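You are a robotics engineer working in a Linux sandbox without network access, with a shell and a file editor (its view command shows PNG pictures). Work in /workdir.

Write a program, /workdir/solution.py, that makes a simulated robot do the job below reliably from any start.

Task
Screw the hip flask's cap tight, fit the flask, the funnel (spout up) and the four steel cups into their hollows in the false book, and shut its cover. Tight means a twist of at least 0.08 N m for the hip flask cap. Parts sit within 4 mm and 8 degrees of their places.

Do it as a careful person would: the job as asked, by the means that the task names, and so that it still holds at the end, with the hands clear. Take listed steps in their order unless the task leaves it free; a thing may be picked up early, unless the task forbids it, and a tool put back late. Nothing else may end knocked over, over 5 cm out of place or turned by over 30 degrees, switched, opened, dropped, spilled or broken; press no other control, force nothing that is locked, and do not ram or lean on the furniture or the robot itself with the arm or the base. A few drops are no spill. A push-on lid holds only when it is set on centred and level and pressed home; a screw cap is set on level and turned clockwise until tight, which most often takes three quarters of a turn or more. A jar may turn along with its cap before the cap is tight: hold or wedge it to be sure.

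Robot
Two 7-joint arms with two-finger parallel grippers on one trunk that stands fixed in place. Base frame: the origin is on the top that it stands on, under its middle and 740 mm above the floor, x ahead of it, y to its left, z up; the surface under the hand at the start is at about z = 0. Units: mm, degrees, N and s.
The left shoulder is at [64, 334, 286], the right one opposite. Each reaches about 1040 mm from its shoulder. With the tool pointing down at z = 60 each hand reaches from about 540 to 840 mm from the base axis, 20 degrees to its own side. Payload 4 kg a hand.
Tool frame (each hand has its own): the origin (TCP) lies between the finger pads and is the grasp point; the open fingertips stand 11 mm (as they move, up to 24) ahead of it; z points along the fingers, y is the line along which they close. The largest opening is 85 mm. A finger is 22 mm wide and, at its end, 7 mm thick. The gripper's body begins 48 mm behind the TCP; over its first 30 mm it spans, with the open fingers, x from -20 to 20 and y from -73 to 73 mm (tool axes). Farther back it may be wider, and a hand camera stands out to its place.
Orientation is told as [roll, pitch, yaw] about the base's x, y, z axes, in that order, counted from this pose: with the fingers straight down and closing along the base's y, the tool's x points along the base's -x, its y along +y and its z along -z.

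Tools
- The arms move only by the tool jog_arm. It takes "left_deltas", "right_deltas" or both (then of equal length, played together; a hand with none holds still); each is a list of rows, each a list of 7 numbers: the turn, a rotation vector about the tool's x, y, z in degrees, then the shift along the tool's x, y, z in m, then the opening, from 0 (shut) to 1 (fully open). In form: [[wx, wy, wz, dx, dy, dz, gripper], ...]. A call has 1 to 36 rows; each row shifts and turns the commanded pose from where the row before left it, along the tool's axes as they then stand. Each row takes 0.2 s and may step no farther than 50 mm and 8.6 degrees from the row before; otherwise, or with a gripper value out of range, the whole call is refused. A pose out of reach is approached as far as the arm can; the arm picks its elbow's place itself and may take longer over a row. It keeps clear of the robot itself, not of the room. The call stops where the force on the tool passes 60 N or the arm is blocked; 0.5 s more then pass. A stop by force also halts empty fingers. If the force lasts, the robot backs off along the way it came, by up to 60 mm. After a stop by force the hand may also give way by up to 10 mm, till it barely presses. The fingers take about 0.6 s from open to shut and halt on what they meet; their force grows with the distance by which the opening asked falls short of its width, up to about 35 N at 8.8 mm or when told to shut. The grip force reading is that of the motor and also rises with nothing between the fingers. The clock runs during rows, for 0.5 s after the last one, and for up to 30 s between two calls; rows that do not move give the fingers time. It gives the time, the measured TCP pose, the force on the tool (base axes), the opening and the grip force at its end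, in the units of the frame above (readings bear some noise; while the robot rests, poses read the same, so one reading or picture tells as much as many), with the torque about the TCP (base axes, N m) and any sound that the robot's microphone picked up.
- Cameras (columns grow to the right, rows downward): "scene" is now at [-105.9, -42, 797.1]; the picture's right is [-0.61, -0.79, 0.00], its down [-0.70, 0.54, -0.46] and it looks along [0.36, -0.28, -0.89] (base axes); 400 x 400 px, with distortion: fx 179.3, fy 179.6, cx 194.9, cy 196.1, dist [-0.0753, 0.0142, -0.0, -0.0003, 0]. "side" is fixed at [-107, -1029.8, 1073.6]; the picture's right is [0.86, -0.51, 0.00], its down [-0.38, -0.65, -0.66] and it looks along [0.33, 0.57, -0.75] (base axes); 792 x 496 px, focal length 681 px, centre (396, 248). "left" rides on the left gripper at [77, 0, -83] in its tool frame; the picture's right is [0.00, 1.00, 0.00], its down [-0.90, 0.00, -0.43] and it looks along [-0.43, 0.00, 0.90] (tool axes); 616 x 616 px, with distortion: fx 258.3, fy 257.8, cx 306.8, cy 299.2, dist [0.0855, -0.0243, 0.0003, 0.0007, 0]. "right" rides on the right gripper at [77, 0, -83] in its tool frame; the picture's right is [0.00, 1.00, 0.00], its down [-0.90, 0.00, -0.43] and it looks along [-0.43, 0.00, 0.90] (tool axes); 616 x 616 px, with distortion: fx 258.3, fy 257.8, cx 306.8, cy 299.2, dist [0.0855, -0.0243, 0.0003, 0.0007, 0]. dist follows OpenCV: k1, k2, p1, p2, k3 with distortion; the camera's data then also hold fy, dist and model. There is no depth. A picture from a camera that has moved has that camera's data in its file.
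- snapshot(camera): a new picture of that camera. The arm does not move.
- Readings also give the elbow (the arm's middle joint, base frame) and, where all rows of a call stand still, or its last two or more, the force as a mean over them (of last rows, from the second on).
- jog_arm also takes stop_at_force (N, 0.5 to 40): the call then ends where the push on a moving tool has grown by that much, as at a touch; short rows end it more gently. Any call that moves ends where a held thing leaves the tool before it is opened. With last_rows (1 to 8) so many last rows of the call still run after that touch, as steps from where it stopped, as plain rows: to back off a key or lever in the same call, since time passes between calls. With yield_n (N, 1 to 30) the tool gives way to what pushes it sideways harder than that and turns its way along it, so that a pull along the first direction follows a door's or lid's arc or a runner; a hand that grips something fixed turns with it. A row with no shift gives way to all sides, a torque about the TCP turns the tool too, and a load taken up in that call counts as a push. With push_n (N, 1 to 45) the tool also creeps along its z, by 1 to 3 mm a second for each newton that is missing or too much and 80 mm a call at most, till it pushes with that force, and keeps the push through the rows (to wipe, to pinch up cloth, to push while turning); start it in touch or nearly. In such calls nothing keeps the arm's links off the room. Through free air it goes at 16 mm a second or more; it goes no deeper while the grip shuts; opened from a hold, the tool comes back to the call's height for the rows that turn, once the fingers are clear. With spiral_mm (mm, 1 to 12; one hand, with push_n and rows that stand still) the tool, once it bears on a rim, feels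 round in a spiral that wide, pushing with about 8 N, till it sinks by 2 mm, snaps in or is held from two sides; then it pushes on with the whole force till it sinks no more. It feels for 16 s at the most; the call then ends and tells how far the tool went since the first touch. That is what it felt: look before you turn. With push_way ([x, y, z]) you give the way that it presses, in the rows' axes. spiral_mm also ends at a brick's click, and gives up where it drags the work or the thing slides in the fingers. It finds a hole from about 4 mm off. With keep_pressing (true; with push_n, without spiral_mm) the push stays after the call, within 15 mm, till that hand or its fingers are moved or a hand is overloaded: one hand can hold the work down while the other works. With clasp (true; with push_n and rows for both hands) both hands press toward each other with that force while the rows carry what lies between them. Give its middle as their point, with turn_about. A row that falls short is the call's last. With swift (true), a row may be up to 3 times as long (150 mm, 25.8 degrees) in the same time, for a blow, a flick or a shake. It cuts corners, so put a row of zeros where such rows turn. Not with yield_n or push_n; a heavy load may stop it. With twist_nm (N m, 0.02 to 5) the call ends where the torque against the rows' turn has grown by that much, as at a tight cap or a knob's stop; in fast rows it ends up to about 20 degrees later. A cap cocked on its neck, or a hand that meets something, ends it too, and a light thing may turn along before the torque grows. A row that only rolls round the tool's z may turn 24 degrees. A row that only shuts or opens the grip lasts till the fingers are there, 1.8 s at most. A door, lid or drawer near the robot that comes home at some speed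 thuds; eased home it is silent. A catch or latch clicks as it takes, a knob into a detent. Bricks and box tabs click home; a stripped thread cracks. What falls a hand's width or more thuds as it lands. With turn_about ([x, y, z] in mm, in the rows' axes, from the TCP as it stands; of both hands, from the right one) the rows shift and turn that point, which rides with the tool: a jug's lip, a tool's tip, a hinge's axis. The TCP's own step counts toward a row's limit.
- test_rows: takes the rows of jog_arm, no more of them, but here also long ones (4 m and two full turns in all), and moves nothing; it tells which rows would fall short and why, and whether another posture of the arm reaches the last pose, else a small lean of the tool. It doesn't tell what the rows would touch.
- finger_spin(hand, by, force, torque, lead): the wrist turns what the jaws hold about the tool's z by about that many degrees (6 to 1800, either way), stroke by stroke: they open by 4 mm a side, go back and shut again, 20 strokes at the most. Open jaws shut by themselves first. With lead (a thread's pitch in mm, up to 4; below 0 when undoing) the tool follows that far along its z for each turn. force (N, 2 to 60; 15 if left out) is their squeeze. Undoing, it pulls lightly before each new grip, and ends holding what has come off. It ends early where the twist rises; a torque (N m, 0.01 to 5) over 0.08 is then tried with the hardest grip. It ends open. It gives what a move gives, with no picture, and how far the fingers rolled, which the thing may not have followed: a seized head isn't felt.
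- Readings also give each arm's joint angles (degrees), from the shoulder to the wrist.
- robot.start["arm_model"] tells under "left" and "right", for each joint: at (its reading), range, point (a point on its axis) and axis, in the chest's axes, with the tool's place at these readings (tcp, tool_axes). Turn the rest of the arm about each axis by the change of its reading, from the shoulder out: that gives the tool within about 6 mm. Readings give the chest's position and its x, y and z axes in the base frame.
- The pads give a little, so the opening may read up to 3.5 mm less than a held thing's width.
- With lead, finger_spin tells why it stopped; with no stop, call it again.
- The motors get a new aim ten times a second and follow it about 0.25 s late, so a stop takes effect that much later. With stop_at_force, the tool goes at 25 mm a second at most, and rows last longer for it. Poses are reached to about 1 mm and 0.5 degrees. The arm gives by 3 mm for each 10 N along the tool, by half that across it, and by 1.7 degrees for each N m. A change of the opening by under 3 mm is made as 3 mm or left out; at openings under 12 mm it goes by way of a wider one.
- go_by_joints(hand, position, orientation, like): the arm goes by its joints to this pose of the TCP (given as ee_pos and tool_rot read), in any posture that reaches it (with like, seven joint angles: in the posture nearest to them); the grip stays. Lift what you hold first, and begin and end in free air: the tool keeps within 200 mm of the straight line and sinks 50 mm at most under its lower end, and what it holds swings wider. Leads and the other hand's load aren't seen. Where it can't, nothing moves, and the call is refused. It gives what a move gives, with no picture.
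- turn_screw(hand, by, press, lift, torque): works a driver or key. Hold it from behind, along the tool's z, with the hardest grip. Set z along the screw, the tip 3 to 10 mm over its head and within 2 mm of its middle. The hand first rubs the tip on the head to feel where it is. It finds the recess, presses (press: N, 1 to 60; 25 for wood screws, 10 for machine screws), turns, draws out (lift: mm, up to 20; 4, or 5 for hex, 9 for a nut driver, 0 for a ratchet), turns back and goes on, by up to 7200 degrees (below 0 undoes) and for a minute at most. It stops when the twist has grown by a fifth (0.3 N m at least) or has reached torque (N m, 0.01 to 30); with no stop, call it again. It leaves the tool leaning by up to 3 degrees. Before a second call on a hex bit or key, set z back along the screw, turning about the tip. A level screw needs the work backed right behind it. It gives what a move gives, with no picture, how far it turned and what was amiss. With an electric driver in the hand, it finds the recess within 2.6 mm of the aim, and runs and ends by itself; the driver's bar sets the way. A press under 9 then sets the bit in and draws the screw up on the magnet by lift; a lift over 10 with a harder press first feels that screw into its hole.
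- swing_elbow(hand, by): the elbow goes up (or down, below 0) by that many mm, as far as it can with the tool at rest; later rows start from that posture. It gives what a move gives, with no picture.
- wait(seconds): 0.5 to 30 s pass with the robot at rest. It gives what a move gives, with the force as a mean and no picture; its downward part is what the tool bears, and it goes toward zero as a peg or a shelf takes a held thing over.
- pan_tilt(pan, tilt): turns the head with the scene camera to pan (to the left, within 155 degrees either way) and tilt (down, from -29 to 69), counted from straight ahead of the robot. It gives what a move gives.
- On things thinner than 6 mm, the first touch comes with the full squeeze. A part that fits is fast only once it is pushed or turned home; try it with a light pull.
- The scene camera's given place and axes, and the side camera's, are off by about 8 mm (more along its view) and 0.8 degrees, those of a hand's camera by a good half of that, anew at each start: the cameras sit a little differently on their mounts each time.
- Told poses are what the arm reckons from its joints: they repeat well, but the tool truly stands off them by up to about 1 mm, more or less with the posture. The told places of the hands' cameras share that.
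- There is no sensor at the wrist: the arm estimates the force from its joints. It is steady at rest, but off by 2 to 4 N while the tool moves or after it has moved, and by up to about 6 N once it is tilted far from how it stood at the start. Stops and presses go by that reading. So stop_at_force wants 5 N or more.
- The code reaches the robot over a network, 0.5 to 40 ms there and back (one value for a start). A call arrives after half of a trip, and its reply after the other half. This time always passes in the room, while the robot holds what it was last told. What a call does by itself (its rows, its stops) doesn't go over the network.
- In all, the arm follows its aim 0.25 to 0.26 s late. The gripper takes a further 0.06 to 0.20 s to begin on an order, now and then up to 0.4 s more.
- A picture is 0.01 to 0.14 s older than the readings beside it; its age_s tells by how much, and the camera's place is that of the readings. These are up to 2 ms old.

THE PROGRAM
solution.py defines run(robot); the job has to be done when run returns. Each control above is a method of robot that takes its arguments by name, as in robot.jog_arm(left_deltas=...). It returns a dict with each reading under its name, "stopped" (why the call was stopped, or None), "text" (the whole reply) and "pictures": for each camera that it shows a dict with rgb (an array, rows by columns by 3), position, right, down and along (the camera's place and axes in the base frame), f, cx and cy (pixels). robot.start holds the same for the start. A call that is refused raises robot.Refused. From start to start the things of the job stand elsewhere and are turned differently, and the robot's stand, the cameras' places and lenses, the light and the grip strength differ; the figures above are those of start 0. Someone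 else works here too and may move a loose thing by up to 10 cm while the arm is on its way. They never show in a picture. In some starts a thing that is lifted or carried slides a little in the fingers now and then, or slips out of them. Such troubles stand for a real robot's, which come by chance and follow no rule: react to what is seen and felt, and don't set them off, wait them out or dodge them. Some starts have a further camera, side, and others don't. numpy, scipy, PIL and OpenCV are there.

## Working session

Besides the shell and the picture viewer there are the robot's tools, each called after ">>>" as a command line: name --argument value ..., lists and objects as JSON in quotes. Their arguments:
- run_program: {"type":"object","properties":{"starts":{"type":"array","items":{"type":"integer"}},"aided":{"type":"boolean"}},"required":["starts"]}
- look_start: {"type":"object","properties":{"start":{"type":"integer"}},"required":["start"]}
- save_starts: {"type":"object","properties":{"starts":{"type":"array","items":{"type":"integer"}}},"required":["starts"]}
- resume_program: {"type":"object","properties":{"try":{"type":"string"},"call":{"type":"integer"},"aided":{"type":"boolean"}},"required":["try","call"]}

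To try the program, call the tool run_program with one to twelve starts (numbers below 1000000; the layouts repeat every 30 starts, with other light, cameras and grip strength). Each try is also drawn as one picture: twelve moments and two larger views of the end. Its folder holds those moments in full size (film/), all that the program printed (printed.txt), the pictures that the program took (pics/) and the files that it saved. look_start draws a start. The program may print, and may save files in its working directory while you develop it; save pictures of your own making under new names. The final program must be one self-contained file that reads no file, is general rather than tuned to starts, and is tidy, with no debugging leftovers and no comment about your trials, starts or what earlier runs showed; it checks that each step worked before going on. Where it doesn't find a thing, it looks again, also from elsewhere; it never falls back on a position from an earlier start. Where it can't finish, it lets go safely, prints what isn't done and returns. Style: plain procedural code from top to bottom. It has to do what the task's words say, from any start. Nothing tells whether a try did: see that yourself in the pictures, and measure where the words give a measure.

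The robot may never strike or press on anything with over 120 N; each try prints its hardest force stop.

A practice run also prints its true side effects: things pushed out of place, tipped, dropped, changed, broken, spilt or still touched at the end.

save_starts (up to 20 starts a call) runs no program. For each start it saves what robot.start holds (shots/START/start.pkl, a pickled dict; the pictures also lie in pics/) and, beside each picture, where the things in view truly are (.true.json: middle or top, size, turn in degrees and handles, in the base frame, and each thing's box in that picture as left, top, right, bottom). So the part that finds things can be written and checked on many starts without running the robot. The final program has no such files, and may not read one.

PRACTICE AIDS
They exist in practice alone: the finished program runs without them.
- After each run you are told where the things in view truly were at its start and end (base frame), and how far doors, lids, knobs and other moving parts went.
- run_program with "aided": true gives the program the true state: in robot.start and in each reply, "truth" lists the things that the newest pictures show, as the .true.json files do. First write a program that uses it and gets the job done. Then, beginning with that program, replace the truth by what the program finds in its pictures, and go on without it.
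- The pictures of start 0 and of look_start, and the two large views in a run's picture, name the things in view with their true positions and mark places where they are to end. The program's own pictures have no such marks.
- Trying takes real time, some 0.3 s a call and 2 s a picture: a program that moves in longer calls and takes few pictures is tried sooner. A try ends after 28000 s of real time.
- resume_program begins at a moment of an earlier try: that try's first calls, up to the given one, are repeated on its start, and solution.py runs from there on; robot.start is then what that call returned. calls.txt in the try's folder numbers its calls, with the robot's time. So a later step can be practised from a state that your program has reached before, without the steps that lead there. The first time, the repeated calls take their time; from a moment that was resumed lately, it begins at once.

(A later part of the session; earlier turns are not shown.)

```bash
cd /workdir && ls src dev && wc -l src/*.py
```

```text
dev:
__pycache__
build.sh
cam.py
ck_hold.pkl
ck_packed.pkl
ck_tight.pkl
ed.py
ex.py
ex2.py
f1.py
f2.py
f3.py
fake.py
fall.sh
lay.py
lay2.py
lay3.py
lg.sh
log.txt
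m1.py
m2.py
m3.py
m4.py
mont.py
off.py
pv.py
rec.py
sol_cap.py
sol_dev.py
t1.py
t2.py
t3.py
t4.py
t5.py
t6.py
t7.py
t8.py

src:
00_head.py
10_geom.py
20_motion.py
30_cam.py
40_book.py
45_things.py
50_find.py
60_look.py
70_carry.py
75_cover.py
80_cap.py
85_pack.py
90_run.py
   40 src/00_head.py
  271 src/10_geom.py
  188 src/20_motion.py
  128 src/30_cam.py
  109 src/40_book.py
  112 src/45_things.py
  147 src/50_find.py
  219 src/60_look.py
  316 src/70_carry.py
  118 src/75_cover.py
  207 src/80_cap.py
   43 src/85_pack.py
   63 src/90_run.py
 1961 total
```

```bash
cd /workdir && cat src/00_head.py src/10_geom.py src/20_motion.py
```

```text
"""Screw the cap on a hip flask, pack flask, funnel and cups into a false book and shut it.

Lengths are in mm and angles in degrees. A pose is a 4 x 4 matrix; most functions also take stacks of them.
"""
from itertools import product
from types import SimpleNamespace as Record

import cv2
import numpy as np
from scipy import ndimage
from scipy.spatial.transform import Rotation

OTHER = {"left": "right", "right": "left"}
UP = np.array([0.0, 0.0, 1.0])

# The arms, planned with the elbow straight up: base turn, shoulder, elbow, forearm roll, wrist bend, hand roll.
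UPPER_ARM, FOREARM, HAND_LENGTH = 420.8, 314.3, 309.5
JOINT_SIGNS = {"left": np.array([-1, 1, 1, 1, 1, 1, 1]), "right": np.array([1, 1, -1, 1, -1, 1, -1])}
JOINT_LOW = np.array([-168, -60, 14, -160, -111, -163])
JOINT_HIGH = np.array([168, 120, 142, 160, 111, 163])
FULL_OPENING = 85.0
CAMERA_PLACE = np.array([77.0, 0.0, -83.0])

WORK_LENGTH = 1200.0

# The book, in its own frame: origin under its middle, x from the hinge to the fore edge.
WALL_TOP, INSERT_TOP, LINING_TOP, HOLLOW_FLOOR = 47.0, 18.0, 7.6, 6.2
HINGE = np.array([-90.0, 0.0, 49.0])
COVER_WIDTH, COVER_OPEN, COVER_UPRIGHT, COVER_AJAR = 180.0, 150.0, 91.0, 3.5
CUP_HOLLOWS = [(47.0, y) for y in (-81.0, -27.0, 27.0, 81.0)]
FUNNEL_HOLLOW, FLASK_HOLLOW = (-29.0, 76.0), (-29.0, -42.4)

# What is known of the robot and the room. It is filled in by run().
W = Record()


class Trouble(Exception):
    """A step did not work out."""


# ---------------------------------------------------------------- poses

def unit(v):
    return v / np.maximum(np.linalg.norm(v, axis=-1, keepdims=True), 1e-9)


def length(v):
    return np.linalg.norm(v, axis=-1)


def wrap(angle):
    return (angle + 180) % 360 - 180


def frame(place, axes=np.eye(3)):
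    place = np.asarray(place, float)
    pose = np.zeros(np.broadcast_shapes(place.shape[:-1], axes.shape[:-2]) + (4, 4))
    pose[..., :3, :3], pose[..., :3, 3], pose[..., 3, 3] = axes, place, 1
    return pose


def shift(x=0.0, y=0.0, z=0.0):
    return frame(np.stack(np.broadcast_arrays(x, y, z), -1))


def turn(axis, angle):
    i, j = {"x": (1, 2), "y": (2, 0), "z": (0, 1)}[axis]
    pose = shift(np.zeros(np.shape(angle)))
    c, s = np.cos(np.radians(angle)), np.sin(np.radians(angle))
    pose[..., i, i], pose[..., i, j], pose[..., j, i], pose[..., j, j] = c, -s, s, c
    return pose


def nudge(step):
    """The pose of a shift (first three numbers) and a rotation vector (last three)."""
    step = np.asarray(step, float)
    return frame(step[..., :3], Rotation.from_rotvec(step[..., 3:], degrees=True).as_matrix())


def inverse(pose):
    axes = np.swapaxes(pose[..., :3, :3], -1, -2)
    return frame(-(axes @ pose[..., :3, 3:])[..., 0], axes)


def step_between(a, b):
    """The step for nudge() that leads from pose a to pose b, in the axes of a."""
    change = inverse(a) @ b
    return np.concatenate([change[..., :3, 3], Rotation.from_matrix(change[..., :3, :3]).as_rotvec(degrees=True)], -1)


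def apply(pose, points):
    points = np.asarray(points, float)
    moved = np.atleast_2d(points) @ np.swapaxes(pose[..., :3, :3], -1, -2) + pose[..., None, :3, 3]
    return moved[..., 0, :] if points.ndim == 1 else moved


def pointing(place, z, y):
    """A pose with the given z axis and its y axis as near to y as can be."""
    z = unit(np.asarray(z, float))
    x = unit(np.cross(y, z))
    return frame(place, np.stack(np.broadcast_arrays(x, np.cross(z, x), z), -1))


def angle_between(a, b):
    return np.degrees(np.arccos(np.clip(np.sum(unit(a) * unit(b), -1), -1, 1)))


def combinations(*choices):
    return [grid.ravel() for grid in np.meshgrid(*choices, indexing="ij")]


def hand_down(yaw=0.0, tilt=0.0):
    """The tool pointing down, its camera on the side away from the heading yaw, leant about the closing line."""
    return turn("z", yaw) @ turn("y", 180 + np.asarray(tilt))


# ---------------------------------------------------------------- the arms

def tool_pose(hand):
    axes = Rotation.from_euler("xyz", W.reading[hand + "_tool_rot"], degrees=True).as_matrix()
    return frame(W.reading[hand + "_ee_pos"], axes) @ hand_down()


def elbow_frame(hand, joints):
    return frame(W.shoulder[hand]) @ turn("z", joints[..., 0]) @ turn("y", joints[..., 1]) @ shift(z=UPPER_ARM)


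def forward(hand, joints):
    wrist = elbow_frame(hand, joints) @ turn("y", joints[..., 2]) @ shift(z=FOREARM) @ turn("z", joints[..., 3])
    return wrist @ turn("y", joints[..., 4]) @ turn("z", joints[..., 5] + 180) @ shift(z=HAND_LENGTH)


def solve(hand, pose, roll=None):
    """The joints for a pose. Of the two wrist postures, the one with the forearm's roll nearer to roll is taken."""
    wrist = pose[..., :3, 3] - HAND_LENGTH * pose[..., :3, 2] - W.shoulder[hand]
    bend = np.arccos(np.clip((length(wrist) ** 2 - UPPER_ARM ** 2 - FOREARM ** 2) / (2 * UPPER_ARM * FOREARM), -1, 1))
    lean = np.arctan2(length(wrist[..., :2]), wrist[..., 2])
    lean = lean - np.arctan2(FOREARM * np.sin(bend), UPPER_ARM + FOREARM * np.cos(bend))
    arm = np.degrees(np.stack([np.arctan2(wrist[..., 1], wrist[..., 0]), lean, bend], -1))
    rest = turn("y", -arm[..., 1] - arm[..., 2]) @ turn("z", -arm[..., 0]) @ pose @ turn("z", 180)
    plain = np.degrees(np.stack([np.arctan2(rest[..., 1, 2], rest[..., 0, 2]), np.arccos(np.clip(rest[..., 2, 2], -1, 1)),
                                 np.arctan2(rest[..., 2, 1], -rest[..., 2, 0])], -1))
    flip = np.abs(plain[..., 0]) > 115 if roll is None else np.abs(wrap(plain[..., 0] - roll)) > 90
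    return np.concatenate([arm, np.where(flip[..., None], wrap(plain * [1, -1, 1] + [180, 0, 180]), plain)], -1)


def in_range(joints):
    return np.all((joints >= JOINT_LOW) & (joints <= JOINT_HIGH), -1)


def follow(hand, poses):
    """The joints for a run of poses without a change of the wrist's posture, and whether the arm can do that."""
    joints = solve(hand, poses, solve(hand, poses[..., :1, :, :])[..., 3])
    return joints, in_range(joints).all(-1) & (np.abs(np.diff(joints, axis=-2)).max((-1, -2)) < 45)


def joints_now(hand):
    read = np.delete(JOINT_SIGNS[hand] * W.reading[hand + "_joint angles"], 2)
    return read + wrap(solve(hand, W.aim[hand], read[3]) - read)


def strain(joints):
    """A cost for postures near a joint's end or with the wrist nearly straight."""
    room = np.minimum(joints - JOINT_LOW, JOINT_HIGH - joints)
    return np.sum(np.clip(1 - room / 12, 0, 1), -1) + np.clip(1 - np.abs(joints[..., 4]) / 25, 0, 1) * 2


def effort(a, b):
    """About how many seconds the way between two postures takes."""
    return np.max(np.abs(a - b) / [30, 25, 30, 40, 40, 45], -1)


def fingertip(opening):
    """How far the fingertips stand ahead of the TCP."""
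    return np.sqrt(57.5 ** 2 - (opening / 2 - 5.7) ** 2) - 33.0


def hand_spheres(opening):
    """The gripper, its camera and the wrist as rows of x, y, z, radius in the tool frame."""
    half, tip = opening / 2, fingertip(opening)
    knuckle = np.array([45 + 0.4 * half, -60 - 0.62 * half])
    side = [(x, half + 3.6, tip - z, 3.7) for x in (-8, 0, 8) for z in (3.2, 10, 18, 26, 34)]
    side += [(x, half + y, tip - z, r) for x in (-7, 7) for y, z, r in ((7.5, 26, 5.5), (7.5, 37, 6.5), (18, 45, 7), (25.5, 51, 7))]
    side += [(x, half + 7.5, tip - 44.5, 7) for x in (-13, 13)]
    side += [(x, half / 2 + 10, tip / 2 - 61, 9) for x in (-11, 11)]
    side += [(0, *(knuckle + share * ([half + 25.5, tip - 51] - knuckle)), 12) for share in (0, 0.35, 0.7)]
    side += [(x, 20, -82, 20) for x in (-14, 14)] + [(52, 24, -178, 26)]
    middle = [(0, 0, -112, 43), (0, 0, -150, 42), (0, 0, -190, 45), (0, 0, -230, 46), (0, 0, -270, 50),
              (0, 0, -HAND_LENGTH, 58), (82, 0, -95, 21), (55, 0, -105, 16)]
    return np.vstack([side, np.multiply(side, [1, -1, 1, 1]), middle])


# ---------------------------------------------------------------- obstacles

def solid(pose, half, corner=0.0, name=""):
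    """A box about the pose's origin whose edges along z are rounded; a cylinder is a box that is all corner."""
    return Record(inverse=inverse(pose), half=np.array(half, float), corner=corner, name=name)


def block(pose, x, y, z, corner=0.0, name=""):
    spans = np.array([x, y, z], float)
    return solid(pose @ frame(spans.mean(1)), np.ptp(spans, axis=1) / 2, corner, name)


def rod(a, b, radius, name=""):
    a, b = np.asarray(a, float), np.asarray(b, float)
    return solid(pointing((a + b) / 2, b - a, [0.31, 0.87, 0.38]), (radius, radius, length(b - a) / 2), radius, name)


def distance_to(body, points):
    over = np.abs(points @ body.inverse[:3, :3].T + body.inverse[:3, 3]) - body.half
    x, y, z = over[..., 0] + body.corner, over[..., 1] + body.corner, over[..., 2]
    flat = np.hypot(np.maximum(x, 0), np.maximum(y, 0)) + np.minimum(np.maximum(x, y), 0) - body.corner
    return np.hypot(np.maximum(flat, 0), np.maximum(z, 0)) + np.minimum(np.maximum(flat, z), 0)


def hidden(viewer, points, bodies, margin=0.0):
    """Which points have one of the bodies, grown by the margin, between them and the viewer."""
    viewer, points = np.broadcast_arrays(viewer, np.atleast_2d(points))
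    result = np.zeros(points.shape[:-1], bool)
    for body in bodies:
        start = apply(body.inverse, viewer)
        way = apply(body.inverse, points) - start + 1e-9
        reach = (body.half + margin) / np.abs(way)
        enter, leave = np.max(-start / way - reach, -1).clip(0), np.min(-start / way + reach, -1).clip(None, 1)
        hit = enter < leave
        if body.corner and hit.any():
            shares = np.linspace(enter[hit], leave[hit], 7)[1:-1, :, None]
            hit[hit] = distance_to(body, viewer[hit] + shares * (points[hit] - viewer[hit])).min(0) < margin
        result |= hit
    return result


def cover_frame(angle):
    """The frame of the cover: origin on the hinge, x toward the free edge, z out of the outer face."""
    return W.book @ frame(HINGE) @ turn("y", -np.asarray(angle))


def book_solids(cover=True):
    if W.book is None:
        return []
    walls = [((-90, -77), (-119, 119)), ((77, 87), (-119, 119)), ((-85, 87), (-119, -110)), ((-85, 87), (110, 119))]
    bodies = [block(W.book, x, y, (0, WALL_TOP), name="book") for x, y in walls]
    bodies.append(block(W.book, (-90, 90), (-122, 122), (0, 5), name="book"))
    if cover:
        bodies.append(block(cover_frame(W.cover), (0, COVER_WIDTH), (-122, 122), (-3, 3), name="cover"))
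    return bodies


def stand_solids():
    """The parts of the robot that never move."""
    bodies = [rod((0, 0, 0), (0, 0, 90), 48, "trunk"), block(np.eye(4), (-110, 78), (-30, 30), (80, 125), 12, "trunk"),
              rod((0, 0, 110), (-170, 0, 760), 24, "trunk"), solid(frame(W.head), (110, 110, 90), 110, "head")]
    for shoulder in W.shoulder.values():
        bodies += [rod(shoulder * [1, 1, 0], shoulder, 48, "foot"), rod(shoulder - 100 * UP, shoulder + 55 * UP, 70, "foot")]
    return bodies


def arm_solids(hand, joints=None):
    """An arm in a posture, or else as it now stands."""
    pose, elbow = tool_pose(hand), np.array(W.reading[hand + "_elbow"])
    if joints is not None:
        pose, elbow = forward(hand, joints), elbow_frame(hand, joints)[:3, 3]
    wrist, half = apply(pose, (0, 0, -HAND_LENGTH)), W.reading[hand + "_width"] / 2
    return [rod(W.shoulder[hand], elbow, 62, "arm"), rod(elbow, wrist, 58, "arm"),
            solid(frame(elbow), (70, 70, 60), 70, "arm"), solid(frame(wrist), (62, 62, 58), 62, "arm"),
            block(pose, (-46, 46), (-46, 46), (-HAND_LENGTH, -63), 46, "arm"),
            block(pose, (30, 78), (-50, 50), (-205, -150), 20, "arm"), block(pose, (30, 100), (-16, 16), (-120, -75), 0, "arm"),
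            block(pose, (-20, 20), (-58 - 0.36 * half, 58 + 0.36 * half), (-100, -15), 0, "arm"),
            block(pose, (-11, 11), (-half - 12, half + 12), (-20, fingertip(2 * half)), 0, "arm")]


def obstacles(hand, without=(), cover=True, other_arm=True):
    """All that the hand has to keep clear of, but for the things named."""
    bodies = book_solids(cover) + stand_solids() + W.walls + W.clutter
    if W.book is not None:
        bodies += [block(W.book, (-77, 77), y, (0, INSERT_TOP), name="insert") for y in ((-110, -60), (-24, 110))]
    if other_arm:
        bodies += arm_solids(OTHER[hand])
    for thing in W.things:
        if thing is not W.held[hand] and not any(thing is other for other in without):
            bodies += thing_solids(thing)
    return bodies


def gaps(centres, radii, bodies):
    """For each set of spheres, the least distance to the bodies, less the berth that each sort of body is given."""
    least = np.full(centres.shape[:-2], 60.0)
    middle = (centres.min(-2) + centres.max(-2)) / 2
    extent = np.max(length(centres - middle[..., None, :]) + radii, -1)
    for body in bodies:
        berth = {"wall": 15, "arm": 12, "trunk": 8, "foot": 12, "clutter": 8}.get(body.name, 0)
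        near = distance_to(body, middle) - extent - berth < least
        if near.any():
            least[near] = np.minimum(least[near], np.min(distance_to(body, centres[near]) - radii, -1) - berth)
    return least


def clearance(hand, joints, opening, bodies, load=None):
    """How far the arm, in each of the postures, stays from the bodies. Touching the table counts as a clash too."""
    pose, elbow = forward(hand, joints), elbow_frame(hand, joints)[:, None, :3, 3]
    spheres = hand_spheres(opening) if load is None else np.vstack([hand_spheres(opening), load])
    centres = apply(pose, spheres[:, :3])
    over_table = np.min(centres[..., 2] - spheres[:, 3] * np.where(spheres[:, 3] > 6, 1.15, 1), -1)
    least = np.minimum(gaps(centres, spheres[:, 3], bodies), np.where(over_table < 1.2, over_table - 1.2, 60))
    shares = np.linspace(0, 0.8, 5)[:, None]
    links = np.concatenate([elbow + shares * (apply(pose, [(0, 0, -HAND_LENGTH)]) - elbow),
                            elbow + shares[1:4] * (W.shoulder[hand] - elbow)], 1)
    return np.minimum(least, gaps(links, 70.0, [body for body in bodies if body.name not in ("foot", "unseen")]))


# ---------------------------------------------------------------- moving

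def rows_along(start, poses, opening, stride):
    """Rows for jog_arm that lead in straight lines from start through the poses."""
    rows = []
    for pose in poses:
        step = step_between(start, pose)
        count = int(np.ceil(max(length(step[:3]) / stride, length(step[3:]) / 8.4, 1e-6)))
        stations = nudge(np.linspace(0, 1, count + 1)[:, None] * step)
        for part in step_between(stations[:-1], stations[1:]):
            rows.append([*part[3:].tolist(), *(part[:3] / 1000).tolist(), float(opening / FULL_OPENING)])
        start = pose
    return rows


def take_reading(hand, reply):
    """Keep a reply's readings. Gives why the call fell short, if it did."""
    W.reading = reply
    why = reply["stopped"] or next((key + ": " + str(reply[key]) for key in reply if "out of reach" in key), None)
    if why:
        W.aim[hand] = tool_pose(hand)
    if W.held[hand] is not None:
        W.held[hand].pose = tool_pose(hand) @ inverse(W.held[hand].grip)
    for side, thing in W.held.items():
        if thing is not None and reply[side + "_width"] < W.grip[side].width - 6:
            lose(thing, "has slipped out of the fingers")
    return why


def jog(hand, poses, stride=45.0, rest=0, **options):
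    """Move through the poses and stand still for some rows. Gives why the move fell short, if it did."""
    poses = list(poses) + [poses[-1]] * rest
    rows = rows_along(W.aim[hand], poses, W.opening[hand], stride)
    W.aim[hand] = poses[-1]
    for first in range(0, len(rows), 36):
        why = take_reading(hand, W.robot.jog_arm(**{hand + "_deltas": rows[first:first + 36]}, **options))
        if why:
            return why
    return None


def move(hand, poses, stride=45.0, rest=0, **options):
    why = jog(hand, poses, stride, rest, **options)
    if why:
        raise Trouble(f"the {hand} hand did not get there: {why}")


def correct(hand):
    """Have the next move make up for how far the joints have stuck short of their aim."""
    W.aim[hand] = W.aim[hand] @ nudge(step_between(W.aim[hand], tool_pose(hand)) * [0.8, 0.8, 0.8, 0.5, 0.5, 0.5])


def set_opening(hand, opening):
    """Open or shut the fingers. Gives the width that they then have."""
    W.opening[hand] = float(np.clip(opening, 0, FULL_OPENING))
    jog(hand, [W.aim[hand]], rest=1)
    return W.reading[hand + "_width"]


def robot_accepts(hand, poses):
    """Whether the robot itself reckons that it gets through the poses."""
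    poses = np.array(poses)[np.unique(np.linspace(len(poses) - 1, 0, 34).round().astype(int))]
    steps = step_between(np.concatenate([W.aim[hand][None], poses[:-1]]), poses)
    rows = [[*step[3:].tolist(), *(step[:3] / 1000).tolist(), float(W.opening[hand] / FULL_OPENING)] for step in steps]
    try:
        return "fall short" not in W.robot.test_rows(**{hand + "_deltas": rows})["text"]
    except W.robot.Refused:
        return False


def joint_line(hand, a, b):
    """Postures on the straight way from a to b, one for each row of a move."""
    fine = np.linspace(a, b, 9)
    poses = forward(hand, fine)
    steps = step_between(poses[:-1], poses[1:])
    count = max(8 * length(steps[:, :3]).max() / 42, 8 * length(steps[:, 3:]).max() / 8, effort(a, b) * 4, 1)
    return np.linspace(a, b, int(np.ceil(count)) + 1)[1:]


def raised(hand, joints, height, radius, upright=False):
    """A posture like the given one with the hand up at a height and the wrist within a radius of the arm's foot."""
    pose = forward(hand, joints)
    pose[2, 3] = max(pose[2, 3], height)
    if upright:
        pose = shift(*W.shoulder[hand][:2]) @ turn("z", joints[0]) @ shift(radius, 0, height) @ hand_down(180 - joints[5])
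    wrist = apply(pose, (0, 0, -HAND_LENGTH)) - W.shoulder[hand]
    far = np.sqrt(max(715.0 ** 2 - wrist[2] ** 2, 1))
    out = length(wrist[:2])
    pose[:2, 3] += unit(wrist[:2]) * (min(out, far, radius) - out)
    joints = joints + wrap(solve(hand, pose, 0 if upright else joints[3]) - joints)
    return np.clip(joints, JOINT_LOW, JOINT_HIGH)


def way_through(hand, stops):
    return np.vstack([joint_line(hand, a, b) for a, b in zip(stops, stops[1:]) if effort(a, b) > 1e-3] or [stops[-1]])


def detour(start, goal, margin_of):
    """Stops between two postures, found by growing a tree of random clear steps from each till the two can be joined."""
    dice, trees = W.dice, ([[start]], [[goal]])
    for count in range(240):
        own, other = trees[count % 2], trees[1 - count % 2]
        wish = np.clip(dice.normal(start + dice.random() * (goal - start), (25, 25, 25, 30, 30, 40)), JOINT_LOW, JOINT_HIGH)
        branch = min(own, key=lambda stops: effort(stops[-1], wish))
        stop = branch[-1] + (wish - branch[-1]) / max(effort(branch[-1], wish) / 0.8, 1)
        if margin_of([branch[-1], stop]) >= 0:
            own.append(branch + [stop])
            rest = min(other, key=lambda stops: effort(stops[-1], stop))
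            if margin_of([stop, rest[-1]]) >= 0:
                stops = (own[-1] + rest[::-1])[::1 - 2 * (count % 2)]
                for i in range(len(stops) - 2, 0, -1):
                    if margin_of([stops[i - 1], stops[i + 1]]) >= 0:
                        del stops[i]
                return stops
    return None


def clear_ways(hand, goal, patient):
    """Runs of postures that lead to the goal clear of everything, the lowest path first."""
    start, bodies, opening = joints_now(hand), obstacles(hand), min(W.reading[hand + "_width"], FULL_OPENING)
    load = None if W.held[hand] is None else load_spheres(W.held[hand])
    at_ends = clearance(hand, np.array([start, goal]), opening, bodies, load)
    ends = forward(hand, np.array([start, goal]))[:, :3, 3]

    def margin_of(stops):
        way = way_through(hand, stops)
        before = np.vstack([stops[0], way[:-1]])
        tested = np.vstack([before + share * (way - before) for share in (0.33, 0.67, 1)])
        places = forward(hand, tested)[:, :3, 3]
        wanted = np.minimum(22, np.min(at_ends - 2 + 0.12 * length(places[:, None] - ends), 1))
        room = clearance(hand, tested, opening, bodies, load)
        astray = (places[:, 2] < min(ends[:, 2].min() - 8, 70)) | (inland(places) < min(inland(ends).min() - 80, -250))
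        return np.min(np.where((room < np.minimum(wanted, 3)) | astray, -99, room - wanted))

    routes = [[(height, 999)] for height in (0, 130, 180, 240, 320)] + [[(240, 330)], [(320, 330)]]
    routes += [[(first, 999), (height, 185, True)] for height in (200, 330) for first in (130, height)]
    narrow = []
    for route in routes:
        stops = [start, *(raised(hand, start, *leg) for leg in route), *(raised(hand, goal, *leg) for leg in route[::-1]), goal]
        margin = margin_of(stops)
        if margin >= 0:
            yield way_through(hand, stops)
        elif margin > -8:
            narrow.append((margin, stops))
    for _, stops in sorted(narrow, key=lambda route: -route[0]):
        yield way_through(hand, stops)
    stops = detour(start, goal, margin_of) if patient else None
    if stops:
        yield way_through(hand, stops)


def go_by_joints(hand, joints):
    pose = forward(hand, joints)
    angles = Rotation.from_matrix((pose @ inverse(hand_down()))[:3, :3]).as_euler("xyz", degrees=True)
    try:
        reply = W.robot.go_by_joints(hand=hand, position=pose[:3, 3].tolist(), orientation=angles.tolist(),
                                     like=(JOINT_SIGNS[hand] * np.insert(joints, 2, 0)).tolist())
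    except W.robot.Refused as refusal:
        raise Trouble(f"the {hand} arm cannot take that posture: {refusal}")
    W.aim[hand] = pose
    why = take_reading(hand, reply)
    if why:
        raise Trouble(f"the {hand} arm did not get into its posture: {why}")


def tidy_elbow(hand, slack=70.0):
    """Bring the elbow back up to where the plans expect it."""
    if length(elbow_frame(hand, joints_now(hand))[:3, 3] - W.reading[hand + "_elbow"]) > slack:
        W.reading = W.robot.swing_elbow(hand=hand, by=300)


def try_travel(hand, goal, patient=True):
    """Go through free air to a posture. Tells whether there was a way."""
    for way in clear_ways(hand, goal, patient):
        if robot_accepts(hand, forward(hand, way)):
            for part in np.array_split(way, int(np.ceil(len(way) / 30))):
                move(hand, forward(hand, part), 49.0, rest=1)
                tidy_elbow(hand)
            return True
        tidy_elbow(hand, 30)
    return False


def travel(hand, goal):
    if not try_travel(hand, goal):
        raise Trouble(f"there is no clear way for the {hand} hand")
```

```bash
cd /workdir && cat src/30_cam.py src/40_book.py src/45_things.py
```

```text
# ---------------------------------------------------------------- pictures

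def make_view(name, picture):
    """A picture with its camera, its colours on a log scale and the pixels that the camera's own gripper takes up."""
    rgb = np.asarray(picture["rgb"])
    axes = np.array([picture["right"], picture["down"], picture["along"]]).T
    view = Record(name=name, rgb=rgb, told=frame(picture["position"], Rotation.from_matrix(axes).as_matrix()),
                  focal=np.array([picture["f"], picture.get("fy", picture["f"])]),
                  centre=np.array([picture["cx"], picture["cy"]]), dist=picture.get("dist", np.zeros(5)),
                  blind=np.zeros(rgb.shape[:2], np.uint8), cover=W.cover, fields={})
    view.colour = np.log(rgb.astype(np.float32) + 16) @ np.float32([[1 / 3, 1, 1], [1 / 3, 0, -1], [1 / 3, -1, 0]])
    view.screens = [body for hand in OTHER for body in arm_solids(hand)[:3 if hand == name else None]]
    view.screens += [body for body in stand_solids() if body.name != "head"] + book_solids()
    view.things = [body for thing in W.things for body in thing_solids(thing)]
    if name in OTHER:
        view.tool = tool_pose(name)
        spheres = hand_spheres(W.reading[name + "_width"])
        spheres = spheres[(spheres[:, 2] > -100) & (spheres[:, 0] < 30)]
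        centres = apply(view.tool, spheres[:, :3])
        sizes = (spheres[:, 3] + 3) * view.focal[0] / np.maximum(apply(inverse(camera(view)), centres)[:, 2], 30)
        for pixel, size in zip(project(view, centres), sizes):
            cv2.circle(view.blind, pixel.round().astype(int).tolist(), int(size), 1, -1)
    return view


def snapshot(name):
    return make_view(name, W.robot.snapshot(camera=name)["pictures"][name])


def camera(view):
    return view.told @ W.mount[view.name] if view.name in W.mount else view.told


def eye(view):
    return camera(view)[:3, 3]


def project(view, points, pose=None):
    pose = camera(view) if pose is None else pose
    local = (points - pose[:3, 3]) @ pose[:3, :3]
    depth = np.maximum(local[..., 2], 1.0)
    x, y = local[..., 0] / depth, local[..., 1] / depth
    k1, k2, p1, p2, k3 = view.dist
    r = np.minimum(x * x + y * y, 3.0)
    scale = 1 + r * (k1 + r * (k2 + r * k3)) + np.clip(2 * p1 * y + 2 * p2 * x, -0.1, 0.1)
    return np.stack([x * scale + p2 * r, y * scale + p1 * r], -1) * view.focal + view.centre


def sample(image, pixels):
    """The image's values at the pixels, which may lie between the grid's points."""
    flat = np.clip(pixels, -9, 9999).reshape(-1, 2).astype(np.float32)
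    sheet = np.pad(flat, ((0, 256 - len(flat) % 256), (0, 0))).reshape(-1, 256, 2)
    values = cv2.remap(image, sheet, None, cv2.INTER_LINEAR, borderMode=cv2.BORDER_REPLICATE)
    return values.reshape((-1,) + image.shape[2:])[:len(flat)].reshape(pixels.shape[:-1] + image.shape[2:])


def in_sight(view, points, bodies=(), margin=0.0):
    pixels = project(view, points)
    inside = np.all((pixels > 4) & (pixels < np.array(view.rgb.shape[1::-1]) - 5), -1) & (sample(view.blind, pixels) == 0)
    inside[inside] = ~hidden(eye(view), points[inside], bodies, margin)
    return inside


def grid_points(pose, x, y, pitch, z=0.0):
    """Points of a level plane in the pose's frame, indexed by x and then y."""
    across = np.meshgrid(np.arange(*x, pitch), np.arange(*y, pitch), [float(z)], indexing="ij")
    return apply(pose, np.stack(across, -1)[:, :, 0])


# ---------------------------------------------------------------- the table

def grain_heading(views):
    """The heading of the wood's grain under the cameras. It runs roughly along the table."""
    votes = np.zeros(360)
    for view in views:
        points = grid_points(shift(*eye(view)[:2]), (-350, 350), (-350, 350), 2)
        shade = sample(view.colour, project(view, points))[..., 0]
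        slope = ndimage.gaussian_filter(shade, 1, order=(1, 0)) + 1j * ndimage.gaussian_filter(shade, 1, order=(0, 1))
        streak = ndimage.gaussian_filter(-slope ** 2 / (np.abs(slope) ** 2 + 1e-6), 8)[in_sight(view, points)]
        votes += np.histogram(np.angle(streak, deg=True), 360, (-180, 180), weights=np.abs(streak) ** 2)[0]
    return (np.argmax(ndimage.gaussian_filter1d(votes, 4, mode="wrap")) - 179.5) / 2


def table_edge(views, heading, known, breadth):
    """How clearly, and how far out along a heading, the wood's warm colour ends beyond the places known to be on it."""
    pitch, start = 6, apply(turn("z", -heading), known)[:, 0].max() + 10
    points = grid_points(turn("z", heading), (start, start + 1100), breadth, pitch)
    scores = []
    for view in views:
        visible = in_sight(view, points, view.screens + book_solids())
        warmth = sample(view.colour, project(view, points))[..., 1]
        drop = np.ma.array(warmth[:-3] - warmth[3:], mask=~(visible[:-3] & visible[3:]))
        scores.append(np.ma.median(drop, 1).filled(0) * np.minimum(drop.count(1) * pitch / 400, 1))
    score = np.max(scores, 0)
    first = np.argmax((score > 0.6 * score.max()) & (score == ndimage.maximum_filter1d(score, 7)))
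    return score[first], start + (first + 1.5) * pitch if score.max() > 0.1 else start + 300


def find_table(views):
    """Find the end of the table on which the book lies, and fence off the wall and the table's other end.

    The table's frame has x along its length and y toward the far side, where the wall is.
    """
    feet = np.array(list(W.shoulder.values()))
    W.grain = grain_heading([view for view in views if view.name in OTHER])
    views = [view for view in views if view.name == "scene"]
    sides = {heading: [table_edge(views, heading + side, feet, (-800, 800)) for side in (-90, 90)]
             for heading in W.grain + np.arange(-8, 9)}
    heading = max(sides, key=lambda key: sides[key][0][0] + sides[key][1][0])
    (_, near), (_, far) = sides[heading]
    if near > far:
        heading, near, far = heading + 180, far, near
    corners = apply(W.book, [(x, y, 0) for x in (-90, 90) for y in (-122, 122)])
    W.table, W.table_y = turn("z", heading), (-near, far)
    way = np.sign(apply(inverse(W.table), W.book[:3, 3])[0])
    end = table_edge(views, heading + 90 - 90 * way, corners, np.sort(way * np.array(W.table_y)))[1]
    start = min(end - WORK_LENGTH, -110)
    W.table_x, unseen = np.sort([way * start, way * end]), np.sort([way * (start - 110), way * -2000])
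    W.walls = [block(W.table, (-3000, 3000), (far + 10, far + 900), (-700, 2000), name="wall"),
               block(W.table, unseen, (-near, far), (0, 290), name="unseen")]


def inland(points):
    """How far the points lie inside the edges of the table."""
    x, y = np.moveaxis(apply(inverse(W.table), points)[..., :2], -1, 0)
    return np.min([x - W.table_x[0], W.table_x[1] - x, y - W.table_y[0], W.table_y[1] - y], 0)


# ---------------------------------------------------------------- finding the book

def polygon_edge(corners, z, spacing):
    """Points along an anticlockwise outline, and the direction into it at each."""
    points, inward = [], []
    corners = np.c_[corners, np.full(len(corners), z)]
    for a, b in zip(corners, np.roll(corners, -1, 0)):
        side = np.linspace(a + 4 * unit(b - a), b - 4 * unit(b - a), int(length(b - a) / spacing) + 1)
        points += list(side)
        inward += [np.cross(UP, unit(b - a))] * len(side)
    return np.array(points), np.array(inward)


def circle_edge(x, y, radius, z):
    inward = turn("z", np.arange(0, 360, 20))[:, :3, 0]
    return (x, y, z) - radius * inward, inward


def book_edges(viewer):
    """The book's clear edges as seen from a place in its frame: points, and the direction to their brighter side."""
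    flask = np.array([(-30, -90.6), (30, -90.6), (30, 6.1), (12, 6.1), (12, 28.9), (-12, 28.9), (-12, 6.1), (-30, 6.1)]) - (29, 0)
    inner = [(-76.8, -109.8), (76.8, -109.8), (76.8, 109.8), (-76.8, 109.8)]
    edges = [(*polygon_edge([(-85, -119), (87, -119), (87, 119), (-85, 119)], WALL_TOP, 9), 1, 0),
             (*polygon_edge(inner, WALL_TOP, 9), -1, 0), (*polygon_edge(inner, INSERT_TOP, 9), -1, 1)]
    for z, radius, facing in ((INSERT_TOP, 16.2, -1), (LINING_TOP, 15.9, 1)):
        edges += [(*circle_edge(x, y, radius, z), 1, facing) for x, y in CUP_HOLLOWS]
        edges.append((*polygon_edge(flask, z, 6), 1, facing))
    found = []
    for points, inward, brighter, facing in edges:
        sight = unit(viewer - points)
        at_top = points + sight * (WALL_TOP - points[:, 2:]) / sight[:, 2:]
        notch = (points[:, 0] < 20) & (np.abs(points[:, 1] + 42) < 23)
        keep = (facing * np.sum(sight * inward, 1) > 0.12) & np.all(np.abs(at_top[:, :2]) < (73, 106), 1) & ~notch
        found.append(np.c_[points, brighter * inward][keep | (facing == 0)])
    return np.hsplit(np.vstack(found), 2)


def spot_book(view):
    """The book's rough pose, from its pattern of dark insert and yellow hollows, and how well that matches."""
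    pitch, span = 5, (-1000, 1001)
    points = grid_points(np.eye(4), (-300, 1001), span, pitch, INSERT_TOP)
    colour = sample(view.colour, project(view, points))
    warmth = np.where(in_sight(view, points), colour[..., 1], np.median(view.colour[..., 1])).astype(np.float32)
    best = -1.0, None
    for yaw in range(0, 360, 6):
        x, y = np.moveaxis(grid_points(turn("z", -yaw), (-150, 151), (-150, 151), pitch)[..., :2], -1, 0)
        yellow = (np.abs(x + 29) < np.where(y < 6, 30, 12)) & (np.abs(y + 31) < 60)
        for hollow in CUP_HOLLOWS + [FUNNEL_HOLLOW]:
            yellow |= np.hypot(x - hollow[0], y - hollow[1]) < 16
        pattern = np.where(yellow, 1.5, np.where((np.abs(x) < 74) & (np.abs(y) < 107), -1.0, 0.0)).astype(np.float32)
        match = cv2.matchTemplate(warmth, cv2.GaussianBlur(pattern, (0, 0), 0.8), cv2.TM_CCOEFF_NORMED)
        i, j = np.unravel_index(np.argmax(match), match.shape)
        if match[i, j] > best[0]:
            best = match[i, j], shift(*points[i + 30, j + 30, :2]) @ turn("z", yaw)
    return best


def edge_normals(view, points, along, toward):
    """Where points of an edge lie in the picture, and the direction across it there, to the side that toward names."""
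    pixels = project(view, points)
    normals = unit((project(view, points + 0.1 * along) - pixels)[..., ::-1] * (1, -1))
    side = np.sum((project(view, points + 0.1 * toward) - pixels) * normals, -1, keepdims=True)
    return pixels, np.where(side < 0, -normals, normals)


def match_book_edges(view, book, reach):
    """Look up to reach pixels across each expected edge for the real one."""
    points, brighter = book_edges(apply(inverse(book), eye(view)))
    keep = in_sight(view, apply(book, points), [body for body in view.screens + view.things if body.name != "book"], 1.5)
    points, brighter = points[keep], brighter[keep] @ book[:3, :3].T
    pixels, normals = edge_normals(view, apply(book, points), np.cross(UP, brighter), brighter)
    offsets = np.arange(-reach - 0.75, reach + 0.8, 0.125)
    green = cv2.GaussianBlur(view.rgb[..., 1].astype(np.float32), (0, 0), 0.6)
    profile = sample(green, pixels[:, None] + offsets[:, None] * normals[:, None])
    rise = ndimage.gaussian_filter1d(profile[:, 12:] - profile[:, :-12], 3, axis=1, mode="nearest")
    peak = np.argmax(rise, 1)
    found = (np.max(rise, 1) > 4) & (peak > 0) & (peak < rise.shape[1] - 1)
    return points[found], (pixels + offsets[peak + 6, None] * normals)[found], normals[found], len(points)


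def fit_book(views, book, reaches=(16, 12, 10, 8, 6, 4, 3, 2, 2), calibrate=None):
    """Fit the book's pose to the pictures and, if a hand is named, how that hand's camera sits on its mount.

    Gives the pose, the number of edge points that agree with it and their share of those in sight.
    """
    spread = np.array([30, 30, 20] + ([4, 4, 12, 0.4, 0.4, 0.4] if calibrate else []))
    for reach in reaches:
        matches = [match_book_edges(view, book, reach) for view in views]
        mount = step_between(np.eye(4), W.mount[calibrate]) if calibrate else np.zeros(0)

        def misses(x):
            moved = book @ shift(*x[:2]) @ turn("z", x[2])
            return np.concatenate([
                np.sum((project(view, apply(moved, points), view.told @ nudge(x[3:]) if view.name == calibrate else None)
                        - pixels) * normals, -1) for view, (points, pixels, normals, _) in zip(views, matches)])

        x = np.r_[0.0, 0.0, 0.0, mount]
        for _ in range(4):
            miss = misses(x)
            slope = np.stack([misses(x + 0.01 * axis) - miss for axis in np.eye(len(x))], 1) / 0.01
            weighted = slope.T / ((0.3 * reach) ** 2 + 2 * miss ** 2)
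            x = x - np.linalg.solve(weighted @ slope + np.diag(spread ** -2.0), weighted @ miss + x / spread ** 2)
        agreeing = int(np.sum(np.abs(misses(x)) < 0.8))
        book = book @ shift(*x[:2]) @ turn("z", x[2])
        if calibrate:
            W.mount[calibrate] = nudge(x[3:])
    return book, agreeing, agreeing / max(sum(match[3] for match in matches), 1)


# ---------------------------------------------------------------- the things

def part(profile, core=(0.0, 0.0), lines=None):
    """A solid about the z axis: the rectangle of half sizes core, grown at each height of the profile by its radius.

    lines are the heights and radii at which an edge shows, if not those of the profile.
    """
    return Record(profile=np.array(profile, float), core=np.array(core), lines=profile if lines is None else lines)


NECK_TOP, CAP_SEAT, CAP_HEIGHT, PITCH = 106.0, 95.8, 15.0, 2.0
FLASK_BODY = part([(0, 5), (94.4, 5)], (23.8, 4.8), [(0, 5), (15.8, 5), (77.6, 5), (94.4, 5)])
SHAPES = {
    "cup": [part([(0, 13.2), (37, 18.6)], lines=[(0, 13.2), (37, 17.6)])],
    "funnel": [part([(0, 19.2), (8.6, 19.2), (23.4, 4.4), (37.8, 4.4)], lines=[(0, 19.2), (8.6, 19.2), (23.4, 4.4), (37.8, 2.8)])],
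    "cap": [part([(0, 9.2), (CAP_HEIGHT, 9.2)], lines=[(0, 7.4), (0, 9.2), (CAP_HEIGHT, 8.6)])],
    "flask": [FLASK_BODY, part([(94.4, 6.3), (NECK_TOP, 6.3)], lines=[(94.4, 6.3), (NECK_TOP, 6.3), (NECK_TOP, 4.8)])],
    "capped flask": [FLASK_BODY, part([(CAP_SEAT, 9.2), (CAP_SEAT + CAP_HEIGHT, 9.2)])],
}
PARTS = ["flask", "cap", "funnel"] + ["cup"] * 4

# The ways in which each thing can rest on a level top, with its middle over the origin. The first is upright.
MIDDLE = {"cup": 18.5, "funnel": 13.0, "cap": 7.5, "flask": 47.0, "capped flask": 47.0}
LEANS = {"cup": (0, 180, 82.5), "funnel": (0, 116.5), "cap": (0, 180, 90), "flask": (0, 90), "capped flask": (0, 90)}


def new_thing(kind, pose, views=()):
    """grip is the tool's pose in the thing's frame while it is held; hollow is its pose in the book once it is packed."""
    return Record(kind=kind, pose=pose, views=list(views), grip=None, hollow=None)


def middle_of(thing):
    return apply(thing.pose, (0, 0, MIDDLE[thing.kind]))


def ring(core, radius, spacing):
    """Points round a rounded rectangle at z = 0, and the outward direction at each."""
    points, normals = [], []
    count = max(round(1.6 * radius / spacing), 1)
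    for quarter in range(4):
        out = turn("z", 90 * (quarter + (np.arange(count) + 0.5) / count))[:, :3, 0]
        corner = np.sign(out[0]) * (*core, 0)
        side, back = turn("z", 90 * quarter)[:3, :2].T * [[1], [-1]]
        along = np.arange(spacing / 2, 2 * core[1 - quarter % 2], spacing)[:, None]
        points += [corner + radius * out, corner + radius * side + along * back]
        normals += [out, side + 0 * along]
    return np.vstack(points), np.vstack(normals)


def hull_points(kind):
    return np.vstack([ring(p.core, radius, 3.0)[0] + z * UP for p in SHAPES[kind] for z, radius in p.profile])


def resting(kind, lean):
    pose = turn("x", lean) @ shift(z=-MIDDLE[kind])
    return shift(z=-apply(pose, hull_points(kind))[:, 2].min()) @ pose


def inside(kind, points):
    result = np.zeros(points.shape[:-1], bool)
    for p in SHAPES[kind]:
        radius = np.interp(points[..., 2], *p.profile.T, left=-1, right=-1)
        result |= length(np.maximum(np.abs(points[..., :2]) - p.core, 0)) < radius - 0.1
    return result


def thing_solids(thing, pose=None):
    bodies = []
    for p in SHAPES[thing.kind]:
        for (low, a), (high, b) in zip(p.profile, p.profile[1:]):
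            radius = max(a, b) if abs(a - b) < 6 else (a + b) / 2
            bodies.append(solid((thing.pose if pose is None else pose) @ shift(z=(low + high) / 2),
                                (*(p.core + radius), (high - low) / 2), radius, "thing"))
    return bodies


def thing_spheres(kind):
    """Small spheres along a thing's rims, as rows of x, y, z, radius."""
    rims = [ring(p.core, radius - 3, 11.0)[0] + np.clip(z, 4.5, p.profile[-1, 0] - 3) * UP
            for p in SHAPES[kind] for z, radius in p.profile]
    return np.pad(np.vstack(rims), ((0, 0), (0, 1)), constant_values=3.0)


def load_spheres(thing):
    """A held thing's spheres in the tool frame."""
    spheres = thing_spheres(thing.kind)
    return np.c_[apply(inverse(thing.grip), spheres[:, :3]), spheres[:, 3]]


def outline(kind, viewer, spacing=3.5):
    """The edges of a thing that show from a place in its frame: points, and the edge's direction at each."""
    points, along = [], []
    for p in SHAPES[kind]:
        gap = spacing * (2 if p.core.any() else 1)
        for z, radius in p.lines:
            around, out = ring(p.core, radius, gap)
            points.append(around + z * UP)
            along.append(np.cross(UP, out))
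        out = turn("z", np.arange(1.5, 360, 3))[:, :3, 0]
        rims = [np.sign(out) * (*p.core, 0) + radius * out + z * UP for z, radius in p.profile]
        for low, high in zip(rims, rims[1:]):
            facing = np.sum(np.cross(np.cross(UP, out), high - low) * (viewer - low), 1) > 0
            for i in np.flatnonzero(facing != np.roll(facing, 1)):
                shares = np.arange(gap / 2, length(high[i] - low[i]), gap)[:, None]
                points.append(low[i] + shares * unit(high[i] - low[i]))
                along.append(unit(high[i] - low[i]) + 0 * shares)
    points, along = np.vstack(points), np.vstack(along)
    on_the_way = points + unit(viewer - points) * np.array([1, 2.5, 5, 9, 14, 20, 28, 40])[:, None, None]
    shows = ~inside(kind, on_the_way).any(0)
    return points[shows], along[shows]
```

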